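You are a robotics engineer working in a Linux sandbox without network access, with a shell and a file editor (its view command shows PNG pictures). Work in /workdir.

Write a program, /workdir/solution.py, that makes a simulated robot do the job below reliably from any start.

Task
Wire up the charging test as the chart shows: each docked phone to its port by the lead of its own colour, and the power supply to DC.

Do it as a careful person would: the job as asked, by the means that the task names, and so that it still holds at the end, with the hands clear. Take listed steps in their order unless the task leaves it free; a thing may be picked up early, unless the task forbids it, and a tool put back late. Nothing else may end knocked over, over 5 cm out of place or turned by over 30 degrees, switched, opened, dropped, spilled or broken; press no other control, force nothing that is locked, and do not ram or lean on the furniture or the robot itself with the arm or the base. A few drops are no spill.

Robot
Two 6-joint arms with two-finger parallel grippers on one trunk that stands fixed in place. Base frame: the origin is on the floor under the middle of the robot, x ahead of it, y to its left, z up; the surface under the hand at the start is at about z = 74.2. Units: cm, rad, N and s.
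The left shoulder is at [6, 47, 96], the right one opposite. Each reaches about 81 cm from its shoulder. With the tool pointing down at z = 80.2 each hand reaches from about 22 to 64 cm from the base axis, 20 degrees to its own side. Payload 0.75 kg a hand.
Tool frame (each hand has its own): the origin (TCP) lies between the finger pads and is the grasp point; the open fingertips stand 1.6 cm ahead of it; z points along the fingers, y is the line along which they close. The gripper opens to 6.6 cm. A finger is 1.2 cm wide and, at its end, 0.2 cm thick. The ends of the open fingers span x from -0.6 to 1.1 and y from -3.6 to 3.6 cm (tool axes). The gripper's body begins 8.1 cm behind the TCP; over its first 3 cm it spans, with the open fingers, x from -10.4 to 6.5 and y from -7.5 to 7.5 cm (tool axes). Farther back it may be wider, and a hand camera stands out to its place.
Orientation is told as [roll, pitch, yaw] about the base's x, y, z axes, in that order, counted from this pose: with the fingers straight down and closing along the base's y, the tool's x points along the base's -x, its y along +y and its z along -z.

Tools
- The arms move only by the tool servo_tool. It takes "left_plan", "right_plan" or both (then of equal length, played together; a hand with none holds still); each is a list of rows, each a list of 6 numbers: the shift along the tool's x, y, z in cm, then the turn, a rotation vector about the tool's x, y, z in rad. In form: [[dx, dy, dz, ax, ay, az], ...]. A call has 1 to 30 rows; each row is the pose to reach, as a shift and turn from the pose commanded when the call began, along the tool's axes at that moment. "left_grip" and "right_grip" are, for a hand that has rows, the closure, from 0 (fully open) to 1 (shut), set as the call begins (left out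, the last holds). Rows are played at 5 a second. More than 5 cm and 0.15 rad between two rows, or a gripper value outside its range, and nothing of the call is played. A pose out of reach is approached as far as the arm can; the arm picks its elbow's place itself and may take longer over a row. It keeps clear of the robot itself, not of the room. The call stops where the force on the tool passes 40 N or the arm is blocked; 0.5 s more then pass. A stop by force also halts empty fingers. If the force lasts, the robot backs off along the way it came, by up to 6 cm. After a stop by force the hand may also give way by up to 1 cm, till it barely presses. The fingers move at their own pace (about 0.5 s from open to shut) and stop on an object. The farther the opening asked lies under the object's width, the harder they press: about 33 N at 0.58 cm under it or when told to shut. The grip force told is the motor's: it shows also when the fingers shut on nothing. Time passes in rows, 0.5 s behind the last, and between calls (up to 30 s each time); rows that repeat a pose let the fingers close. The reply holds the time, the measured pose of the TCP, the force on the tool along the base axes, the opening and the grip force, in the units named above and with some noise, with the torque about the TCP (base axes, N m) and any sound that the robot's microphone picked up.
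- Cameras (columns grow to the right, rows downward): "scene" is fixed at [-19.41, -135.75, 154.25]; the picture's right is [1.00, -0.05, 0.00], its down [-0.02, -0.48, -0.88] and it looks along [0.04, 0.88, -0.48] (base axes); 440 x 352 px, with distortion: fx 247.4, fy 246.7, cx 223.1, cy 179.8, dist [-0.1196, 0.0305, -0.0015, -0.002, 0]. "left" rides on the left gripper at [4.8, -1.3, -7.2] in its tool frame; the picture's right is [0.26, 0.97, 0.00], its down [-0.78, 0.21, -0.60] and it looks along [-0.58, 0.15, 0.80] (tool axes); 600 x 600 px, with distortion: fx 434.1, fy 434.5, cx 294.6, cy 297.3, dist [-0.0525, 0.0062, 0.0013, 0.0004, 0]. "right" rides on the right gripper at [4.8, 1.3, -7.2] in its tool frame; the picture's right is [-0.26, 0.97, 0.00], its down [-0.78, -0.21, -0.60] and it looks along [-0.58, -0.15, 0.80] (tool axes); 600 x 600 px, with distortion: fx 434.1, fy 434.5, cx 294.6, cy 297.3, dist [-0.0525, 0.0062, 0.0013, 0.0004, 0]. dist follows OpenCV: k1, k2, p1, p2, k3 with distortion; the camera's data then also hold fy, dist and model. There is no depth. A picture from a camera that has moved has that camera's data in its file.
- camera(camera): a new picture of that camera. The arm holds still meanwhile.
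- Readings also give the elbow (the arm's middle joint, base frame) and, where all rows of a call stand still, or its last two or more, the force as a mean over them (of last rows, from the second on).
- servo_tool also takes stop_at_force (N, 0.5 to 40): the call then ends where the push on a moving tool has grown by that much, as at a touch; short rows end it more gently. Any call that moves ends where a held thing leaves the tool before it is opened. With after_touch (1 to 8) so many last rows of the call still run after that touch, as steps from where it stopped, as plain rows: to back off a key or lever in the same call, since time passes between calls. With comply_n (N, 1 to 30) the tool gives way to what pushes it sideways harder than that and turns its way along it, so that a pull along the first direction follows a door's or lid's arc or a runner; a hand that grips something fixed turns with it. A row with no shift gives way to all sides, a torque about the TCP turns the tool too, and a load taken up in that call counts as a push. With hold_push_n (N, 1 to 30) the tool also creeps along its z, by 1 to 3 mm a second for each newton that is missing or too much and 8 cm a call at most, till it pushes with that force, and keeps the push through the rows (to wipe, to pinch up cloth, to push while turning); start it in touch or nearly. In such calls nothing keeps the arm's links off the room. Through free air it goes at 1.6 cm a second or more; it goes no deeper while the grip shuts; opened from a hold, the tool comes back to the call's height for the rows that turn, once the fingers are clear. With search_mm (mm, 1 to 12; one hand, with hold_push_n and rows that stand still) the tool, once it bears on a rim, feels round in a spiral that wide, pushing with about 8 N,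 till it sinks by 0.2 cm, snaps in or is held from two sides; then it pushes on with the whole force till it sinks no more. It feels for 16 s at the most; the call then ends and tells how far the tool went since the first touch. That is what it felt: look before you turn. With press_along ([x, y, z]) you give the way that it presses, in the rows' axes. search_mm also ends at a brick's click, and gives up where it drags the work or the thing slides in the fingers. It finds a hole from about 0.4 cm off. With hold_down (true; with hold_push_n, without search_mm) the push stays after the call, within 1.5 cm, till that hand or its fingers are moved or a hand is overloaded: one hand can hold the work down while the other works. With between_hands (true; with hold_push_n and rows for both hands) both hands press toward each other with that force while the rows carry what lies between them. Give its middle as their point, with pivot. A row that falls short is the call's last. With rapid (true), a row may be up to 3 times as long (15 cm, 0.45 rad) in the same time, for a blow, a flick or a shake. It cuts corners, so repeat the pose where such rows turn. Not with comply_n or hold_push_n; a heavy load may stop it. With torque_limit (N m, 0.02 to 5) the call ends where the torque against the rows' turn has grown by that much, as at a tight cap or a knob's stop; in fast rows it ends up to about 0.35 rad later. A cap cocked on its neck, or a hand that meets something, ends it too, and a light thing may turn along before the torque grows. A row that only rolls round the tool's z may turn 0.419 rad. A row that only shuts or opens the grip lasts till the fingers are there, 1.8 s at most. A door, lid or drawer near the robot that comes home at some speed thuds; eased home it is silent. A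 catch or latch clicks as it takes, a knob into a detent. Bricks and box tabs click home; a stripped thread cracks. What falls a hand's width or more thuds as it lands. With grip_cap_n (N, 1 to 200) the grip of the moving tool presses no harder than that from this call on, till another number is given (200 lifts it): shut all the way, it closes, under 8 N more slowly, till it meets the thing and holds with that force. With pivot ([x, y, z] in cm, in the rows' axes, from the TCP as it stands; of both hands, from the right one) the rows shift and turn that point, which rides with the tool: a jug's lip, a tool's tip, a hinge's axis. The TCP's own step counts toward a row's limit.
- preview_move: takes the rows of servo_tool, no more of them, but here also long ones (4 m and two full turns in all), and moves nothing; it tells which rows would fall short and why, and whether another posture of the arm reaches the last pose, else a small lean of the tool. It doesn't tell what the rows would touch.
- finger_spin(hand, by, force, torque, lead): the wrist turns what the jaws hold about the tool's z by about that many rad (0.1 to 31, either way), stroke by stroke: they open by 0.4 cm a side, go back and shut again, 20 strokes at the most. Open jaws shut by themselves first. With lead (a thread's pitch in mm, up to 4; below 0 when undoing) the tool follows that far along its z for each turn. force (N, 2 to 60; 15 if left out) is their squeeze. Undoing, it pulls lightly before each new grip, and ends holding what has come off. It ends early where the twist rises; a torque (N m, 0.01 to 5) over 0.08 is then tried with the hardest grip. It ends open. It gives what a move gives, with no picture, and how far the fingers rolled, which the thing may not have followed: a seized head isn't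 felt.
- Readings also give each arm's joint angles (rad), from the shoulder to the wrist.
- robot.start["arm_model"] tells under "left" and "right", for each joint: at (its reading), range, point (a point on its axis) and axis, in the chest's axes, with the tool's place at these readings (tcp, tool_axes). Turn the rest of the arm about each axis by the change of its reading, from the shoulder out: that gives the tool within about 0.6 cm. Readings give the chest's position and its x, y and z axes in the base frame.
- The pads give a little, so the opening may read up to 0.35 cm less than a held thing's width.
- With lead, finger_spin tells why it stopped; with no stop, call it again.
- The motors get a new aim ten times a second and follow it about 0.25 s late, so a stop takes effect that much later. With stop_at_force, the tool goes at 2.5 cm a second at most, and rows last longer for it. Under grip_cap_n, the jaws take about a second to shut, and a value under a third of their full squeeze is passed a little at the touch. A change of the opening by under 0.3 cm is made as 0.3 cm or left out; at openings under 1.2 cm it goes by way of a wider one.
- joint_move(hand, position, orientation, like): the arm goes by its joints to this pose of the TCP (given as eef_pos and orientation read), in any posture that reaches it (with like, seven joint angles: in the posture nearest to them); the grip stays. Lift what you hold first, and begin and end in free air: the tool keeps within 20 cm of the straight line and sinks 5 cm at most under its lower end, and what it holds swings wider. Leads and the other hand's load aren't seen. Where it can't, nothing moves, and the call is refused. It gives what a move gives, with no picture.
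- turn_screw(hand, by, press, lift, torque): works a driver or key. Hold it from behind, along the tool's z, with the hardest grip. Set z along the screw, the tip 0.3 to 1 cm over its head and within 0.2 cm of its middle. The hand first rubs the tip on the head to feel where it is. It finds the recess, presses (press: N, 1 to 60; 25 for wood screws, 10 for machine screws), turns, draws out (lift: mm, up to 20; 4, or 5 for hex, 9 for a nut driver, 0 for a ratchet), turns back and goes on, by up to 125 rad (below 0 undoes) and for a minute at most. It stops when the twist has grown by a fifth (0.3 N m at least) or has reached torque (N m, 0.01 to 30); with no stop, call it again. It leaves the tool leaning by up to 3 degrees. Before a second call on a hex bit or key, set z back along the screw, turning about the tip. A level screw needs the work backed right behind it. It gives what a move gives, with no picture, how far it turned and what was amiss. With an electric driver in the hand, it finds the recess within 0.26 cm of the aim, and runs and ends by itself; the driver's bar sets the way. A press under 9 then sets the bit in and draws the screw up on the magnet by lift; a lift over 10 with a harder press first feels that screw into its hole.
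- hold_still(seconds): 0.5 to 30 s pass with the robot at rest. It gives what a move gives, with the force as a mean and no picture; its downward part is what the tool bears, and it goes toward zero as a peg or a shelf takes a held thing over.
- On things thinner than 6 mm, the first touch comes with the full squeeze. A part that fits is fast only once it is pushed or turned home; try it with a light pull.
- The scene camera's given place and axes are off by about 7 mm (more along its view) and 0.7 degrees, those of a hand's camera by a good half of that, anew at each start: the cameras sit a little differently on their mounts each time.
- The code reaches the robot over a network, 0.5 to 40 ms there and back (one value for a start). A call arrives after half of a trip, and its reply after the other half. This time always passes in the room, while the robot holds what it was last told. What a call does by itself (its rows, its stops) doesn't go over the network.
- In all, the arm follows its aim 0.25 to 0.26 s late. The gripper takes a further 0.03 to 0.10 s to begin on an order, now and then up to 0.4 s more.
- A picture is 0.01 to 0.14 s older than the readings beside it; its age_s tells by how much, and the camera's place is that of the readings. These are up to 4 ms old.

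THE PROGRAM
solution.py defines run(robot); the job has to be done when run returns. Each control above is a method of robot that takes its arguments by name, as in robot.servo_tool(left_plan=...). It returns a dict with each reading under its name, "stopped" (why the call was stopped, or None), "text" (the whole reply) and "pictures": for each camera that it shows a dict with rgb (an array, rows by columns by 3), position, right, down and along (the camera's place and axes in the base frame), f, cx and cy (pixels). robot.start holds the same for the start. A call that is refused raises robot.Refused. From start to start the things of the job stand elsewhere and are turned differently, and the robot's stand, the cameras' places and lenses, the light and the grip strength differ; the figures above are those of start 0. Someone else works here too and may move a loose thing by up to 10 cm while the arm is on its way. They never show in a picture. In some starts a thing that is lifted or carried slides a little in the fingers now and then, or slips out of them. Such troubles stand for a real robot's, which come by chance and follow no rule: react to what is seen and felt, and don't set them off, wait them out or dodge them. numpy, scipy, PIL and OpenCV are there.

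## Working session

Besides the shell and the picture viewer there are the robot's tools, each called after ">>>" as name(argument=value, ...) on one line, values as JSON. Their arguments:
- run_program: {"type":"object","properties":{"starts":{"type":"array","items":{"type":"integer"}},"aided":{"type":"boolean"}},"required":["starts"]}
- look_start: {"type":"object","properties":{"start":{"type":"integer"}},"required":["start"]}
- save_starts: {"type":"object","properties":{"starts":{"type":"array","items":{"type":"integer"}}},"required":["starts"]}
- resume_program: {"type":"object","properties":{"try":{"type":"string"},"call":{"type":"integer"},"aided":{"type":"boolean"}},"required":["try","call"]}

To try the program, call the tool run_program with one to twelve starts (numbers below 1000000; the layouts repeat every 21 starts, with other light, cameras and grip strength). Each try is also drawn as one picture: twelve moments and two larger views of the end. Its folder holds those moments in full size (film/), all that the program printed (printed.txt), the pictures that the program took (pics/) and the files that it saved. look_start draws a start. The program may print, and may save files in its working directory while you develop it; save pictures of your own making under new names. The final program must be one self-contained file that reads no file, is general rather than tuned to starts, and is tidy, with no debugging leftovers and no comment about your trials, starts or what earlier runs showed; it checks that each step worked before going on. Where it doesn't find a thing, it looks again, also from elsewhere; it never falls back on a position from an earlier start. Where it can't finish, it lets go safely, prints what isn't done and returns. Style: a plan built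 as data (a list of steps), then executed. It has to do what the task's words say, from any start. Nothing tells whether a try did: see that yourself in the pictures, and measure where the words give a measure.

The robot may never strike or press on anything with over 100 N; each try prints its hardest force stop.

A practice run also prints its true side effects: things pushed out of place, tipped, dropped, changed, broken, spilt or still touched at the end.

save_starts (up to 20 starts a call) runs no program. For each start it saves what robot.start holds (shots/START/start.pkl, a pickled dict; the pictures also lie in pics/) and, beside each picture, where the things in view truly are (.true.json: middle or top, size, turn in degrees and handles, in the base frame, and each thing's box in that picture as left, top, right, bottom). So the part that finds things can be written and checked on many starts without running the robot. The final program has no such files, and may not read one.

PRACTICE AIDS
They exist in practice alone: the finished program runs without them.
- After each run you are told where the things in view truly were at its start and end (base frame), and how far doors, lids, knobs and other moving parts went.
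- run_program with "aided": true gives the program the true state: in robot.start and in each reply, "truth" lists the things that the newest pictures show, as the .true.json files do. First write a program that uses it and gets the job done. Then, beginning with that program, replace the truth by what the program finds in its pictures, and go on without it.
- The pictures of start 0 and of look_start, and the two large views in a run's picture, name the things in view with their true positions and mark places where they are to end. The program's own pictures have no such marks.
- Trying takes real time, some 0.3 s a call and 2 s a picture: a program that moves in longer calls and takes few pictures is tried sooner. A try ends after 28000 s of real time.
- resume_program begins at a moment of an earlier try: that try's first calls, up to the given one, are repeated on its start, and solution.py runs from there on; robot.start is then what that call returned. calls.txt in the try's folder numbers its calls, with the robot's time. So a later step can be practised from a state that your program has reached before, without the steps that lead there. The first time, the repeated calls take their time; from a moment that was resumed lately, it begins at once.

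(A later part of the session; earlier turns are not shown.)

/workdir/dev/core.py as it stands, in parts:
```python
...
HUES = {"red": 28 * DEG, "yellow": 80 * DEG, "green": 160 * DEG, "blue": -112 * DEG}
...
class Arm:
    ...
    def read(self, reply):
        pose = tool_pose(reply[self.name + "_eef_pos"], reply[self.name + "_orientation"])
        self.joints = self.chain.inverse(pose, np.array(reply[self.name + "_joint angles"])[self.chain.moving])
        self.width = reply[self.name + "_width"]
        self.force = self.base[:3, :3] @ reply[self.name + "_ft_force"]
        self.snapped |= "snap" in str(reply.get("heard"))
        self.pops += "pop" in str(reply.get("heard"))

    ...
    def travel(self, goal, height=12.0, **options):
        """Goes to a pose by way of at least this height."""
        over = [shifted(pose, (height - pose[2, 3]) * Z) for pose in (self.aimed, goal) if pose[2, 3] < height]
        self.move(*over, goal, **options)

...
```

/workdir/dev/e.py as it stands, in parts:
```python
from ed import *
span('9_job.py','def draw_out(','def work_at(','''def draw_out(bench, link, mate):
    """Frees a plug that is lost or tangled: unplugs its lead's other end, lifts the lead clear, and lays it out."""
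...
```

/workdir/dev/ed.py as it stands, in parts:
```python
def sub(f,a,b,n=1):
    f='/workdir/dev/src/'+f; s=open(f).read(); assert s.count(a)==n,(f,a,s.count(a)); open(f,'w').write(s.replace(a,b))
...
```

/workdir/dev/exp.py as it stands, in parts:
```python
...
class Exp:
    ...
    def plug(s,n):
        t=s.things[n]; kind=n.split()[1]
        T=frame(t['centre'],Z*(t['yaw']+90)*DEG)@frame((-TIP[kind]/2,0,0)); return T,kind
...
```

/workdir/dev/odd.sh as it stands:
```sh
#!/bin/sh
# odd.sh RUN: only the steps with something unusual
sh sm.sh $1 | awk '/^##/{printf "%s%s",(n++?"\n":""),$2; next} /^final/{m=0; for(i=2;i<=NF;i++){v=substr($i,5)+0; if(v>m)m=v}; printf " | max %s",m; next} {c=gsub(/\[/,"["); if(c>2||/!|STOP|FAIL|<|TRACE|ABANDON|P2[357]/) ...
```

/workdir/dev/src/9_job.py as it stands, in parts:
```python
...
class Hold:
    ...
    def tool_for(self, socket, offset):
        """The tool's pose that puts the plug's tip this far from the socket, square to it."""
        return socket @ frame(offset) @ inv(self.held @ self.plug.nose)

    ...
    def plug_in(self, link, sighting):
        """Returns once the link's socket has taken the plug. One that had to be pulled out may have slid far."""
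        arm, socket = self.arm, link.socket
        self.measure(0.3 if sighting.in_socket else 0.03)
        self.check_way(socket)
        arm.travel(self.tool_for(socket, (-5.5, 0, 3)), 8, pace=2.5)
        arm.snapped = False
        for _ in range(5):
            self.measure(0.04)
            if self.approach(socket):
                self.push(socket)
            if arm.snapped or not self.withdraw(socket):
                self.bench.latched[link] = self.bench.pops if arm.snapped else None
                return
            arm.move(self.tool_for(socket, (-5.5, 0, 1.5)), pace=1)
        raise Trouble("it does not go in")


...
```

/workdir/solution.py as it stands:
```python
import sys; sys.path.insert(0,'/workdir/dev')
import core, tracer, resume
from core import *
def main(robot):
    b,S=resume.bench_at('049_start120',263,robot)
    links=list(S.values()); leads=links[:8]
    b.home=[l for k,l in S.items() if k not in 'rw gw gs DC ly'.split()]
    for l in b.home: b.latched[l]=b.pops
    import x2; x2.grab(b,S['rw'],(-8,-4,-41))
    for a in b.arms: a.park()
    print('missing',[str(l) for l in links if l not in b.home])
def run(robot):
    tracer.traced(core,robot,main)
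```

View /workdir/dev/z.png

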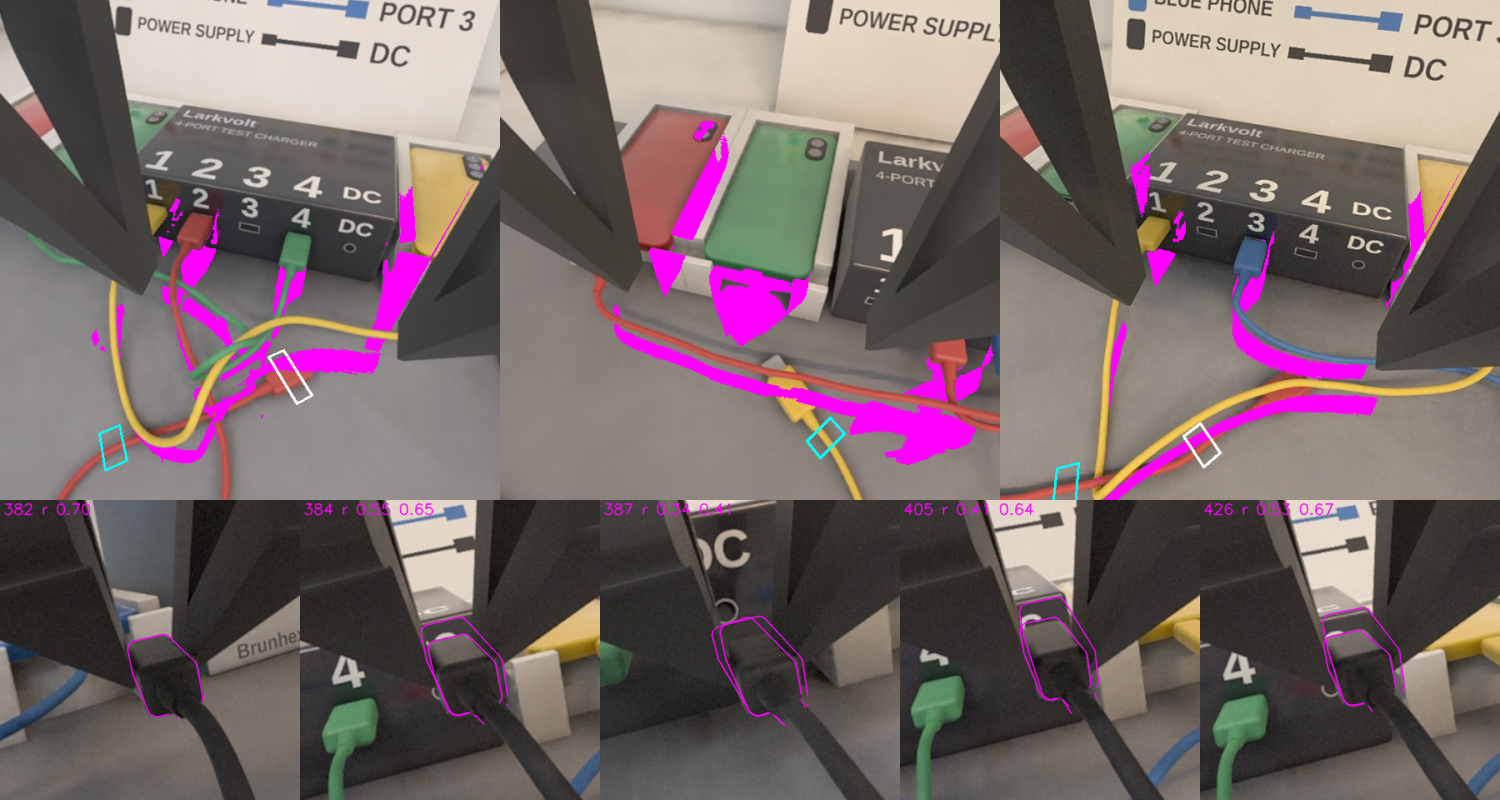

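```bash
cd /workdir/dev; cat > t53.py <<'E'
import glob,re,sys,numpy as np
num=lambda l:[float(x) for x in re.findall(r'-?\d+\.?\d*',l)]
out={'DC':[],'supply':[]}
for d in sorted(glob.glob('/workdir/runs/'+sys.argv[1])):
    try: L=open(d+'/out.txt').read().split('\n')
    except Exception: continue
    step=None
    for l in L:
        w=l.split()
        if len(w)<2: continue
        if w[1]=='==': step=w[-1] if 'black' in l else None
        if step not in out: continue
        if w[1]=='pick': s=d[-3:]+' t'+w[4]
        if w[1]=='gripped': fits=''
        if w[1]=='fit' and 'fits' in dir(): n=num(l); fits+=' %s%.2f(%+.2f)'%('w'*('plug wide' in l),n[1],n[4])
        if w[1]=='push': out[step].append(s+fits+' P'+w[2][0]+w[-1])
for k,v in out.items(): print(k); print('\n'.join(v[-int(sys.argv[2]):]))
E
python3 t53.py '04[69]*' 16; grep -n '^CHARGER\|^SUPPLY\|^PORTS\|^OUTLET\|^DOCK' src/3_shapes.py; grep -n 'def fit' -A42 src/2_pictures.py | tail -32
```

```text
DC
t95 t30 0.70(+0.10) 0.65(-0.04) 0.67(-0.03) PT17+3:0.90,0.02,-0.03
t96 t30 0.70(+0.07) 0.68(-0.03) 0.67(-0.03) PT21:1.08,-0.06,0.03
t98 t30 0.70(+0.14) 0.39(-0.18) w0.66(+0.12) 0.67(-0.03) PT17:1.05,0.11,-0.01
t99 t30 0.73(+0.07) 0.67(-0.05) 0.69(-0.05) PT19:0.91,0.01,0.01
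102 t41 0.62(+0.06) 0.56(-0.10) w0.58(+1.28) 0.53(-0.03) w0.53(-0.04) PT17+1:0.89,0.02,0.08
104 t30 0.75(+0.08) 0.69(-0.06) 0.66(-0.03) PT25+7:1.01,-0.00,0.01
112 t36 0.72(+0.08) 0.66(-0.04) 0.58(-0.00) w0.57(-0.00) PT17+1:0.96,0.02,-0.01
120 t30 0.70(+0.04) 0.70(-0.02) 0.67(-0.05) PT19:0.99,0.01,0.02
121 t30 0.67(+0.07) 0.68(-0.04) 0.69(-0.03) PT15:1.03,-0.04,-0.06
t86 t46 0.58(-0.05) w0.51(-0.20) 0.64(+0.36) 0.46(-0.10) w0.32(-0.68) PT15:0.89,-0.03,0.21
t88 t30 0.74(+0.05) 0.68(-0.06) 0.68(-0.02) PT21+11:1.12,0.04,-0.01
t89 t30 0.71(+0.13) 0.64(-0.06) 0.65(-0.04) PT25+1:0.97,0.08,-0.01
t90 t12 0.75(+0.06) 0.70(-0.06) 0.67(-0.02) PT21:0.96,0.01,0.01
t92 t30 0.74(+0.05) 0.67(-0.06) 0.59(-0.04) w0.59(-0.05) PT23:0.85,0.01,0.03
t94 t30 0.73(+0.11) 0.64(-0.05) 0.61(-0.04) PT15:0.89,-0.02,-0.01
t97 t17 0.70(+0.08) 0.68(-0.03) 0.63(-0.04) PT15:0.93,-0.01,-0.03
supply
t95 t30 0.72(+0.06) 0.70(-0.01) 0.71(-0.01) PT19:0.98,0.01,0.02
t96 t22 0.73(+0.07) 0.73(-0.01) 0.74(-0.00) PT23:1.10,-0.03,-0.02
t98 t30 0.71(+0.05) 0.72(+0.00) 0.72(-0.02) 0.71(-0.00) 0.72(-0.00) PT17:0.93,-0.01,-0.01
t99 t22 0.72(+0.06) 0.73(-0.02) 0.74(-0.01) PT25:1.04,-0.01,-0.02
102 t30 0.74(+0.07) 0.74(-0.01) 0.74(-0.01) PT19:0.91,0.01,0.02
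104 t30 0.75(+0.03) 0.76(-0.01) 0.75(-0.02) PT23:0.86,-0.00,0.03
112 t30 0.74(+0.07) 0.74(+0.00) 0.73(+0.05) PT17:1.03,0.01,0.01
120 t22 0.71(+0.06) 0.72(-0.02) 0.69(-0.01) PT21:0.92,-0.00,0.00
121 t30 0.70(+0.15) 0.72(+0.00) 0.73(-0.01) PT19:1.05,-0.05,-0.01
t86 t30 0.72(+0.08) 0.67(+0.06) 0.68(-0.02) PT15:1.00,0.00,0.02
t88 t30 0.73(+0.10) 0.73(-0.02) 0.73(+0.00) PT17:0.97,0.01,-0.00
t89 t22 0.71(+0.11) 0.69(+0.00) 0.69(-0.02) PT17:0.88,-0.01,-0.00
t90 t22 0.74(+0.10) 0.75(-0.00) 0.75(-0.00) PT19:0.96,-0.04,-0.02
t92 t22 0.73(+0.10) 0.68(-0.02) 0.70(-0.01) PT19:0.96,-0.01,0.01
t94 t30 0.74(+0.09) 0.69(-0.02) 0.69(-0.03) PT21:0.95,0.04,0.03
t97 t30 0.72(+0.12) 0.70(-0.01) 0.65(-0.01) PT17:1.02,-0.03,-0.01
3:DOCKS = (23.5, 14.5, -14.5, -23.5)
4:PORTS = {"1": 7.0, "2": 3.5, "3": 0.0, "4": -3.5, "DC": -7.0}
5:OUTLET = -33.5
6:DOCK_SOCKET_Z, PORT_Z, OUTLET_Z = 3.4, 3.14, 3.18
7:CHARGER = ((0.05, -9.1, 0), (10.75, 9.1, 6.17))
8:SUPPLY = ((0.03, -37.55, 0), (16.0, -29.43, 10.93))
9:DOCK_BEDS = [((1.3, 10, 0), (15.3, 28, 3.8)), ((1.3, -28, 0), (15.3, -10, 3.8))]
11:DOCK_POSTS = [((-0.47, y + side * 3.5 - 1, 0), (1.3, y + side * 3.5 + 1, 3.7)) for y in DOCKS for side in (1, -1)]
188-        for _ in range(4):
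189-            match = sure * np.exp(-0.5 * ((offsets - (gain @ step)[:, None]) / width) ** 2)
190-            total = match.sum(1)
191-            errors = (match * offsets).sum(1) / (total + 1e-9)
192-            weights = total / (total + 0.3)
193-            weighted = gain.T * weights / width ** 2
194-            info = weighted @ gain
195-            step = np.linalg.solve(info + prior, weighted @ errors - prior @ strayed)
196-        pose = untwist(step) @ pose
197-    return Fit(pose, info, weighted @ (errors - gain @ step), weights.mean(), weights.sum())
198-
199-
200-def search(view, points, score, guess, cov, trials):
201-    """The pose near the guess at which score(pixels of the points, for each trial) is highest."""
202-    rng = np.random.default_rng(0)
203-    prior, root = np.linalg.inv(cov), np.linalg.cholesky(cov)
204-    points = apply(guess, points)
205-    tried = rng.standard_normal((trials, 6)) @ root.T * 1.3
206-    for scale in (0.4, 0.25, 0.15, 0.08, 0.04, 0):
207-        turns = Rotation.from_rotvec(tried[:, 3:]).as_matrix()
208-        pixels = view.pixels(np.float32(points @ turns.transpose(0, 2, 1) + tried[:, None, :3]))
209-        best = tried[np.argsort(0.5 * ((tried @ prior) * tried).sum(1) - score(pixels))[:30]]
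210-        around = np.repeat(best, trials // 90, axis=0)
211-        steps = scale * rng.uniform(0.2, 1.2, (len(around), 1)) * rng.standard_normal(around.shape)
212-        tried = np.vstack([best, around + steps @ root.T])
213-    return untwist(best[0]) @ guess
214-
215-
216-def search_edges(view, shape, guess, cov, trials=1500):
217-    points, normals, kinds = shape.outline(view, guess)
218-    if len(points) < 6:
219-        return guess
```

```bash
cd /workdir/dev; cat > e1.py <<'E'
from ed import *
sub('9_job.py','''        arm.travel(self.tool_for(socket, (-5.5, 0, 3)), 8, pace=2.5)
''','''        height = 3 if self.plug.colour in HUES else 1.5  # the charger's top edge could pass for a black plug's
        arm.travel(self.tool_for(socket, (-5.5, 0, height)), 8, pace=2.5)
''')
E
python3 e1.py; sh build.sh; cp stub.py ../solution.py
```

```text
(no output)
```

>>> run_program(starts=[133,154,141,162,142,163,107,105])

```text
start 133: the program ran to its end; ended at 658 s after 535 calls; force stops 0; side effects: none; picture: runs/053_start133/film.png
truly, at the start (base frame, cm): red lead middle [28.5, 8.8, 74.5]; red wide plug middle [40.4, 8.4, 74.6], turned -70.0 degrees; green slim plug middle [34.7, 35.2, 74.6], turned -81.0 degrees; green wide plug middle [36.2, 26.4, 74.6], turned -81.0 degrees; yellow lead middle [30.8, 24.7, 74.4]; yellow slim plug middle [40.0, 32.3, 74.6], turned -73.0 degrees; yellow wide plug middle [42.8, 23.7, 74.6], turned -73.0 degrees; blue lead middle [33.3, 10.0, 74.5]; blue slim plug middle [44.8, 12.6, 74.6], turned -100.0 degrees; blue wide plug middle [43.4, 3.6, 74.6], turned -98.0 degrees; black lead middle [33.0, -5.1, 74.4]; black round plug middle [45.0, -4.5, 74.7], turned -109.0 degrees; black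 round plug middle [42.1, -13.0, 74.7], turned -109.0 degrees; docked phone middle [56.1, -4.4, 77.6], turned -90.0 degrees; docked phone middle [56.4, 33.6, 77.6], turned -90.0 degrees; docked phone middle [56.1, -13.4, 77.6], turned -90.0 degrees
truly, at the end (base frame, cm): red lead middle [44.1, 18.0, 77.3]; red wide plug middle [48.2, 13.7, 77.4], turned -91.0 degrees; green lead middle [37.7, 16.5, 75.7]; green slim plug middle [48.3, 24.7, 77.6], turned -90.0 degrees; green wide plug middle [48.1, 6.8, 77.4], turned -95.0 degrees; yellow lead middle [39.1, 8.4, 76.4]; yellow wide plug middle [48.3, 17.1, 77.4], turned 91.0 degrees; blue lead middle [38.6, -0.7, 75.8]; blue wide plug middle [48.1, 10.2, 77.3], turned 89.0 degrees; black lead middle [38.9, -9.8, 76.2]; black round plug middle [48.1, 3.1, 77.4], turned -90.0 degrees; freshly glued phone middle [43.8, -51.8, 76.1], turned -90.0 degrees; phone battery middle [42.9, 57.1, 75.7], turned -90.0 degrees; short parts rest middle [39.4, 59.7, 74.8], turned -90.0 degrees; end stop middle [43.2, -62.3, 75.0], turned -90.0 degrees; docked phone middle [56.4, 33.6, 77.6], turned -90.0 degrees

start 154: the program ran to its end; ended at 714 s after 579 calls; force stops 0; side effects: none; picture: runs/053_start154/film.png
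truly, at the start (base frame, cm): red lead middle [28.5, 8.8, 74.5]; red slim plug middle [37.0, 17.9, 74.6], turned -63.0 degrees; red wide plug middle [40.4, 8.4, 74.6], turned -70.0 degrees; green lead middle [24.5, 29.1, 74.4]; green slim plug middle [34.7, 35.2, 74.6], turned -81.0 degrees; green wide plug middle [36.2, 26.4, 74.6], turned -81.0 degrees; yellow lead middle [30.8, 24.7, 74.4]; yellow slim plug middle [40.0, 32.3, 74.6], turned -73.0 degrees; yellow wide plug middle [42.8, 23.7, 74.6], turned -73.0 degrees; blue lead middle [33.3, 10.0, 74.5]; blue slim plug middle [44.8, 12.6, 74.6], turned -100.0 degrees; blue wide plug middle [43.4, 3.6, 74.6], turned -98.0 degrees; black lead middle [33.0, -5.1, 74.4]; black round plug middle [45.0, -4.5, 74.7], turned -109.0 degrees; black round plug middle [42.0, -13.0, 74.7], turned -109.0 degrees; docked phone middle [56.1, -4.4, 77.6], turned -90.0 degrees
truly, at the end (base frame, cm): red lead middle [44.3, 17.9, 77.3]; red wide plug middle [48.2, 13.6, 77.4], turned -90.0 degrees; green lead middle [37.7, 16.3, 75.8]; green slim plug middle [48.2, 24.6, 77.6], turned -89.0 degrees; green wide plug middle [48.2, 6.7, 77.4], turned -94.0 degrees; yellow lead middle [38.9, 8.2, 76.4]; yellow slim plug middle [48.0, -4.3, 77.6], turned -92.0 degrees; yellow wide plug middle [48.2, 17.1, 77.4], turned 91.0 degrees; blue lead middle [38.5, -0.6, 75.8]; blue wide plug middle [48.1, 10.1, 77.3], turned 90.0 degrees; black lead middle [38.8, -10.0, 76.4]; black round plug middle [48.1, 3.1, 77.4], turned -88.0 degrees; freshly glued phone middle [43.7, -51.8, 76.1], turned -90.0 degrees; phone battery middle [42.9, 57.1, 75.7], turned -90.0 degrees; short parts rest middle [39.5, 59.7, 74.8], turned -90.0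 degrees; end stop middle [43.2, -62.3, 75.0], turned -90.0 degrees
226 green wide plug into port 4: the left arm was stopped on its way
320 yellow wide plug into port 1: it is held fast

start 141: the program ran to its end; ended at 776 s after 563 calls; force stops 0; side effects: none; picture: runs/053_start141/film.png
truly, at the start (base frame, cm): red lead middle [33.9, 7.2, 74.6]; red slim plug middle [45.7, 7.9, 74.6], turned -110.0 degrees; red wide plug middle [42.9, -0.6, 74.6], turned -109.0 degrees; green lead middle [29.0, 34.8, 74.4]; green slim plug middle [40.9, 34.9, 74.6], turned -111.0 degrees; green wide plug middle [37.7, 26.5, 74.6], turned -111.0 degrees; yellow lead middle [34.9, 15.5, 74.4]; yellow slim plug middle [43.9, 23.3, 74.6], turned -71.0 degrees; yellow wide plug middle [46.9, 14.8, 74.6], turned -71.0 degrees; blue lead middle [37.2, -16.0, 74.5]; blue slim plug middle [46.2, -8.7, 74.6], turned -67.0 degrees; blue wide plug middle [49.7, -17.0, 74.6], turned -67.0 degrees; black lead middle [30.5, -16.4, 74.1]; black round plug middle [42.5, -15.6, 74.7], turned -108.0 degrees; black round plug middle [39.6, -24.2, 74.7], turned -108.0 degrees; docked phone middle [57.9, 19.5, 77.6], turned -79.0 degrees
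truly, at the end (base frame, cm): red lead middle [42.8, 12.5, 76.2]; red wide plug middle [52.0, 7.3, 77.4], turned 100.0 degrees; green lead middle [41.3, 7.2, 75.7]; green slim plug middle [49.9, 18.1, 77.6], turned -79.0 degrees; green wide plug middle [53.2, 0.4, 77.4], turned -81.0 degrees; yellow lead middle [45.3, 0.6, 76.2]; yellow slim plug middle [55.3, -10.4, 77.6], turned -80.0 degrees; yellow wide plug middle [51.3, 10.6, 77.4], turned 103.0 degrees; blue lead middle [50.4, -9.3, 76.0]; blue wide plug middle [52.7, 3.8, 77.4], turned -78.0 degrees; black lead middle [51.1, -16.4, 76.5]; black round plug middle [54.0, -3.1, 77.4], turned -77.0 degrees; black round plug middle [58.9, -29.1, 77.4], turned -79.0 degrees; phone battery middle [38.5, 48.8, 75.7], turned -79.0 degrees; short parts rest middle [34.5, 50.7, 74.8], turned -79.0 degrees; docked phone middle [56.2, 28.4, 77.6], turned -79.0 degrees

start 162: the program ran to its end; ended at 763 s after 565 calls; force stops 0; side effects: none; picture: runs/053_start162/film.png
truly, at the start (base frame, cm): red lead middle [33.9, 7.2, 74.6]; red slim plug middle [45.7, 8.0, 74.6], turned -110.0 degrees; red wide plug middle [42.9, -0.6, 74.6], turned -109.0 degrees; green lead middle [29.0, 34.8, 74.4]; green slim plug middle [40.9, 34.9, 74.6], turned -111.0 degrees; green wide plug middle [37.6, 26.5, 74.6], turned -111.0 degrees; yellow lead middle [34.9, 15.5, 74.4]; yellow slim plug middle [43.9, 23.3, 74.6], turned -71.0 degrees; yellow wide plug middle [46.9, 14.8, 74.6], turned -71.0 degrees; blue lead middle [37.2, -16.0, 74.5]; blue slim plug middle [46.2, -8.7, 74.6], turned -67.0 degrees; blue wide plug middle [49.7, -17.0, 74.6], turned -67.0 degrees; black lead middle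 [30.5, -16.4, 74.1]; black round plug middle [42.5, -15.6, 74.7], turned -108.0 degrees; black round plug middle [39.6, -24.2, 74.7], turned -108.0 degrees; docked phone middle [57.9, 19.6, 77.6], turned -79.0 degrees
truly, at the end (base frame, cm): red lead middle [40.5, 14.2, 75.6]; red wide plug middle [52.1, 7.3, 77.4], turned -79.0 degrees; green lead middle [41.3, 7.3, 75.8]; green slim plug middle [49.9, 18.1, 77.6], turned -79.0 degrees; green wide plug middle [53.3, 0.4, 77.4], turned -80.0 degrees; yellow lead middle [45.3, 0.8, 76.2]; yellow slim plug middle [55.4, -10.4, 77.6], turned -80.0 degrees; yellow wide plug middle [51.4, 10.7, 77.4], turned 101.0 degrees; blue lead middle [50.6, -9.3, 76.0]; blue wide plug middle [52.7, 3.7, 77.4], turned -75.0 degrees; black lead middle [51.1, -16.3, 76.5]; black round plug middle [53.9, -3.1, 77.4], turned -77.0 degrees; black round plug middle [58.8, -29.1, 77.3], turned -79.0 degrees; short parts rest middle [34.5, 50.7, 74.8], turned -79.0 degrees; docked phone middle [56.2, 28.4, 77.6], turned -79.0 degrees; stripped phone frame middle [35.7, 73.9, 76.6], turned -79.0 degrees

start 142: the program ran to its end; ended at 896 s after 747 calls; force stops 1, the hardest at 40 N; side effects: none; picture: runs/053_start142/film.png
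truly, at the start (base frame, cm): red lead middle [34.6, -12.9, 74.4]; red slim plug middle [42.7, -4.3, 74.6], turned -66.0 degrees; red wide plug middle [46.6, -12.4, 74.6], turned -65.0 degrees; green lead middle [25.9, 25.1, 74.3]; green slim plug middle [37.7, 24.5, 74.6], turned -115.0 degrees; green wide plug middle [34.0, 16.3, 74.6], turned -115.0 degrees; yellow lead middle [32.6, 21.5, 74.8]; yellow slim plug middle [44.2, 24.4, 74.6], turned -99.0 degrees; yellow wide plug middle [42.9, 15.5, 74.6], turned -99.0 degrees; blue lead middle [35.7, -14.4, 74.5]; blue slim plug middle [45.8, -8.0, 74.6], turned -79.0 degrees; blue wide plug middle [47.4, -16.8, 74.6], turned -79.0 degrees; black lead middle [26.7, -22.2, 74.2]; black round plug middle [36.8, -15.3, 74.8], turned -75.0 degrees; black round plug middle [38.2, -24.2, 74.7], turned -78.0 degrees; docked phone middle [57.2, 16.5, 77.6], turned -87.0 degrees
truly, at the end (base frame, cm): red lead middle [39.2, 14.4, 75.5]; red slim plug middle [48.5, 25.0, 77.6], turned -85.0 degrees; red wide plug middle [49.7, 5.1, 77.4], turned -88.0 degrees; green lead middle [43.4, 3.5, 76.6]; green slim plug middle [49.0, 15.9, 77.6], turned -84.0 degrees; green wide plug middle [50.2, -1.9, 77.3], turned -87.0 degrees; yellow lead middle [41.6, -0.1, 76.9]; yellow wide plug middle [49.6, 8.6, 77.4], turned 93.0 degrees; blue lead middle [46.2, -7.5, 77.1]; blue wide plug middle [49.9, 1.5, 77.4], turned -84.0 degrees; black lead middle [42.0, -19.2, 75.5]; black round plug middle [51.8, -31.9, 77.4], turned -86.0 degrees; short parts rest middle [38.1, 50.5, 74.8], turned -87.0 degrees; freshly glued phone middle [49.4, -60.6, 76.1], turned -87.0 degrees; docked phone middle [56.7, 25.5, 77.6], turned -87.0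 degrees; lilac back glass middle [59.4, -60.0, 75.7], turned -87.0 degrees
488 blue wide plug into port 3: it did not lie flat
664 black round plug into port DC: it does not go in

start 163: the program ran to its end; ended at 794 s after 635 calls; force stops 0; side effects: none; picture: runs/053_start163/film.png
truly, at the start (base frame, cm): red lead middle [34.6, -12.9, 74.4]; red slim plug middle [42.7, -4.3, 74.6], turned -66.0 degrees; red wide plug middle [46.6, -12.4, 74.6], turned -65.0 degrees; green lead middle [25.9, 25.1, 74.3]; green slim plug middle [37.7, 24.5, 74.6], turned -115.0 degrees; green wide plug middle [34.0, 16.3, 74.6], turned -115.0 degrees; yellow lead middle [32.6, 21.5, 74.8]; yellow slim plug middle [44.2, 24.4, 74.6], turned -99.0 degrees; yellow wide plug middle [42.9, 15.5, 74.6], turned -99.0 degrees; blue lead middle [35.7, -14.4, 74.5]; blue slim plug middle [45.8, -8.0, 74.6], turned -79.0 degrees; blue wide plug middle [47.4, -16.8, 74.6], turned -79.0 degrees; black lead middle [26.7, -22.2, 74.2]; black round plug middle [36.8, -15.3, 74.8], turned -75.0 degrees; black round plug middle [38.2, -24.2, 74.7], turned -78.0 degrees; docked phone middle [58.8, -12.4, 77.6], turned -87.0 degrees
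truly, at the end (base frame, cm): red lead middle [42.7, 17.8, 76.7]; red slim plug middle [48.6, 25.0, 77.6], turned -86.0 degrees; red wide plug middle [49.7, 5.1, 77.4], turned -89.0 degrees; green lead middle [43.6, 4.7, 76.3]; green slim plug middle [49.0, 15.9, 77.6], turned -82.0 degrees; green wide plug middle [50.2, -1.9, 77.4], turned -86.0 degrees; yellow lead middle [43.3, -0.7, 76.7]; yellow wide plug middle [49.6, 8.6, 77.4], turned -87.0 degrees; blue lead middle [43.4, -9.2, 76.4]; blue wide plug middle [49.9, 1.5, 77.4], turned -85.0 degrees; black lead middle [42.1, -19.0, 75.7]; black round plug middle [51.8, -31.9, 77.4], turned -86.0 degrees; phone battery middle [41.7, 48.1, 75.7], turned -87.0 degrees; short parts rest middle [38.1, 50.5, 74.8], turned -87.0 degrees; freshly glued phone middle [49.4, -60.6, 76.1], turned -87.0 degrees; docked phone middle [56.7, 25.5, 77.6], turned -87.0 degrees
471 blue wide plug into port 3: it does not lie in the fingers as it should
487 blue wide plug into port 3: it did not lie flat

start 107: the program ran to its end; ended at 639 s after 495 calls; force stops 0; side effects: none; picture: runs/053_start107/film.png
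truly, at the start (base frame, cm): red lead middle [37.0, 9.4, 74.5]; red slim plug middle [48.8, 10.7, 74.6], turned -106.0 degrees; red wide plug middle [46.5, 2.0, 74.6], turned -106.0 degrees; green lead middle [26.2, 27.8, 74.1]; green slim plug middle [31.5, 38.5, 74.6], turned -49.0 degrees; green wide plug middle [37.5, 31.7, 74.6], turned -49.0 degrees; yellow lead middle [32.7, 17.5, 74.5]; yellow slim plug middle [40.5, 26.6, 74.6], turned -63.0 degrees; yellow wide plug middle [44.5, 18.6, 74.7], turned -61.0 degrees; blue lead middle [34.2, 1.3, 74.5]; blue slim plug middle [45.2, 5.9, 74.6], turned -89.0 degrees; blue wide plug middle [45.4, -3.0, 74.6], turned -90.0 degrees; black lead middle [39.2, -19.3, 74.4]; black round plug middle [50.6, -15.4, 74.7], turned -93.0 degrees; black round plug middle [50.1, -24.4, 74.7], turned -93.0 degrees; docked phone middle [64.0, -3.9, 77.6], turned -82.0 degrees
truly, at the end (base frame, cm): red lead middle [44.6, 18.8, 76.8]; red wide plug middle [53.5, 12.8, 77.4], turned -82.0 degrees; green lead middle [47.3, 10.7, 77.2]; green wide plug middle [54.5, 5.9, 77.4], turned -82.0 degrees; yellow lead middle [45.7, 3.6, 76.1]; yellow slim plug middle [56.1, -5.1, 77.6], turned 98.0 degrees; yellow wide plug middle [52.9, 16.2, 77.4], turned -82.0 degrees; blue lead middle [49.4, -2.2, 76.4]; blue wide plug middle [54.0, 9.3, 77.4], turned -80.0 degrees; black lead middle [47.9, -11.8, 76.2]; black round plug middle [54.9, 2.3, 77.4], turned -81.0 degrees; phone battery middle [41.5, 54.9, 75.7], turned -82.0 degrees; short parts rest middle [37.7, 56.9, 74.8], turned -82.0 degrees; docked phone middle [58.4, 33.7, 77.6], turned -81.0 degrees; freshly glued phone middle [59.1, -52.6, 76.1], turned -82.0 degrees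; docked phone middle [59.8, 24.8, 77.6], turned -82.0 degrees

start 105: the program ran to its end; ended at 700 s after 522 calls; force stops 0; side effects: none; picture: runs/053_start105/film.png
truly, at the start (base frame, cm): red lead middle [38.0, -4.5, 74.4]; red wide plug middle [47.2, -12.2, 74.6], turned -108.0 degrees; green lead middle [35.2, 26.4, 74.4]; green slim plug middle [46.9, 28.8, 74.6], turned -100.0 degrees; green wide plug middle [45.4, 20.0, 74.6], turned -100.0 degrees; yellow lead middle [31.2, 4.6, 74.3]; yellow slim plug middle [43.2, 5.4, 74.6], turned -109.0 degrees; yellow wide plug middle [40.0, -3.4, 74.7], turned -107.0 degrees; blue lead middle [28.0, -13.7, 74.3]; blue slim plug middle [38.3, -7.6, 74.6], turned -83.0 degrees; blue wide plug middle [39.5, -16.7, 74.6], turned -82.0 degrees; black lead middle [35.1, -27.1, 74.4]; black round plug middle [46.5, -30.9, 74.7], turned -131.0 degrees; black round plug middle [40.7, -37.7, 74.7], turned -131.0 degrees; docked phone middle [57.6, -30.8, 77.6], turned -97.0 degrees; docked phone middle [58.7, -21.9, 77.6], turned -97.0 degrees
truly, at the end (base frame, cm): red lead middle [44.0, 7.8, 75.5]; red slim plug middle [55.4, 16.8, 77.6], turned -97.0 degrees; red wide plug middle [53.0, -3.0, 77.4], turned -98.0 degrees; green lead middle [42.7, 0.7, 75.9]; green slim plug middle [54.1, 8.0, 77.6], turned -98.0 degrees; green wide plug middle [52.1, -10.0, 77.4], turned -98.0 degrees; yellow lead middle [42.8, -7.5, 75.8]; yellow wide plug middle [53.3, 0.4, 77.4], turned 84.0 degrees; blue lead middle [44.8, -15.7, 76.7]; blue slim plug middle [49.6, -29.8, 77.6], turned -98.0 degrees; blue wide plug middle [52.4, -6.6, 77.4], turned -93.0 degrees; black lead middle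 [41.0, -25.5, 75.6]; black round plug middle [48.2, -39.7, 77.4], turned -97.0 degrees; short parts rest middle [49.6, 43.7, 74.8], turned -97.0 degrees; phone battery middle [52.8, 40.7, 75.7], turned -97.0 degrees; freshly glued phone middle [40.8, -67.5, 76.1], turned -97.0 degrees
```

```bash
cd /workdir/dev; sh odd.sh 053
```

```text
053_start105
   166 yel.wide: [r30 s0.9 g -12,-0,74]>-15,15,75 [r36 -13,14,88]>-11,-4,-47 [l36 drag4 -11,-5,-24] P19
   433 bla.roun: [r30 -9,-28,-56] P25+2 | max 0.25
053_start107
   191 yel.slim: [l10 cord-5 drag8 -12,19,14]>-25,21,30 [l30 -21,24,34]>-18,-16,-64 [r30 -18,-15,-58] P15
   393 bla.roun: [r46 -8,-24,-11] P23+5
   433 bla.roun: [r30 -10,-32,-49] pFAIL P15 | max 0.17
053_start133
   396 red.slim: [l30 -1,23,9] <pop@414> <U27> P17 | max 0.19
053_start141
   342 gre.wide: [l3 -12,25,-32]>-18,-4,-75 [r17 -18,-4,-79]>-14,-14,-75 [r30 -14,-13,-88] P15
   509 bla.roun: [r22 -15,-32,-112] P23 | max 0.19
053_start142
   372 red.slim: [l10 cord-11 drag9 -9,-5,-47]>-25,12,-11 <SHORT@398> [l22 s0.2 drag4 -16,5,-59] P12
   444 blu.wide: [r17 drag4 -5,-18,23]>-10,-31,-21 [r36 -10,-31,-35] !!488:it did not lie flat [r36 s0.2 g -12,-29,-42] P15
   536 bla.roun: [r30 -16,-28,-24] STOP@574 pFAIL pFAIL pFAIL pFAIL pFAIL ABANDON>-17,-27,-24 !!664:it does not go in [r30 s0.9 -17,-27,-27] P15 | max 0.17
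053_start154
   209 gre.wide: [l30 -13,16,9]>-14,29,33 STOP@224 ABANDON !!226:the left arm was stopped on its way [l30 s0.2 -13,16,6] P17
   301 yel.wide: [l10 cord-5 drag10 -6,11,48] !!320:it is held fast [l10 cord-2 drag7 -6,10,39]>-12,2,37 [l30 drag4 -10,3,35] P15
   437 red.slim: [l30 -1,23,8] <pop@455> <U27> P15
   491 bla.roun: [r36 -9,-29,-63] P23+9 | max 0.19
053_start162
   343 gre.wide: [l3 -12,25,-32]>-18,-4,-75 [r22 -18,-4,-80]>-14,-14,-75 [r30 -14,-14,-86] P15 | max 0.15
053_start163
   419 blu.wide: [r17 drag4 -5,-18,23]>-9,-31,-20 [r36 -9,-31,-34] ABANDON>-10,-30,-34 !!471:it does not lie in the fingers as it should [r36 s0.2 -10,-30,-41] !!487:it did not lie flat [r36 -12,-27,-44] P15
   572 bla.roun: [r30 s0.9 g -16,-34,-72] a! P15 | max 0.19
```

```bash
cd /workdir; ls; cd dev; wc -l src/*.py; awk 'length>120' src/*.py; cat build.sh; cat ../solution.py | head -60
```

```text
dev
pics
runs
shots
solution.py
start0
   104 src/1_geometry.py
   227 src/2_pictures.py
   126 src/3_shapes.py
   260 src/4_arm.py
    96 src/5_calibration.py
   295 src/6_plugs.py
    73 src/7_chart.py
   274 src/8_ways.py
   673 src/9_job.py
  2128 total
#!/bin/sh
cd /workdir/dev && cat src/*.py > core.py
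import sys; sys.path.insert(0,'/workdir/dev')
import importlib, core, tracer
def run(robot):
    tracer.traced(core,robot)
```

```bash
cd /workdir/dev; ls -d ../runs/* 2>/dev/null | tail -12; ls .. | head -50; cat odd.sh; cat lg.sh
```

```text
../runs/049_start97
../runs/050_start121
../runs/051_start112
../runs/052_start120
../runs/053_start105
../runs/053_start107
../runs/053_start133
../runs/053_start141
../runs/053_start142
../runs/053_start154
../runs/053_start162
../runs/053_start163
dev
pics
runs
shots
solution.py
start0
#!/bin/sh
# odd.sh RUN: only the steps with something unusual
sh sm.sh $1 | awk '/^##/{printf "%s%s",(n++?"\n":""),$2; next} /^final/{m=0; for(i=2;i<=NF;i++){v=substr($i,5)+0; if(v>m)m=v}; printf " | max %s",m; next} {c=gsub(/\[/,"["); if(c>2||/!|STOP|FAIL|<|TRACE|ABANDON|P2[357]/) printf "\n   %s",$0}'; echo
#!/bin/sh
# lg.sh RUN [from to]: compact log
awk -v a=${2:-0} -v b=${3:-99999} '$1>=a && $1<=b' /workdir/runs/$1*/out.txt | grep -v "   fit\|heard snap\|rows" | sed 's/  */ /g; s/ plug//g; s/np.float64//g' | cut -c1-${W:-170}
```

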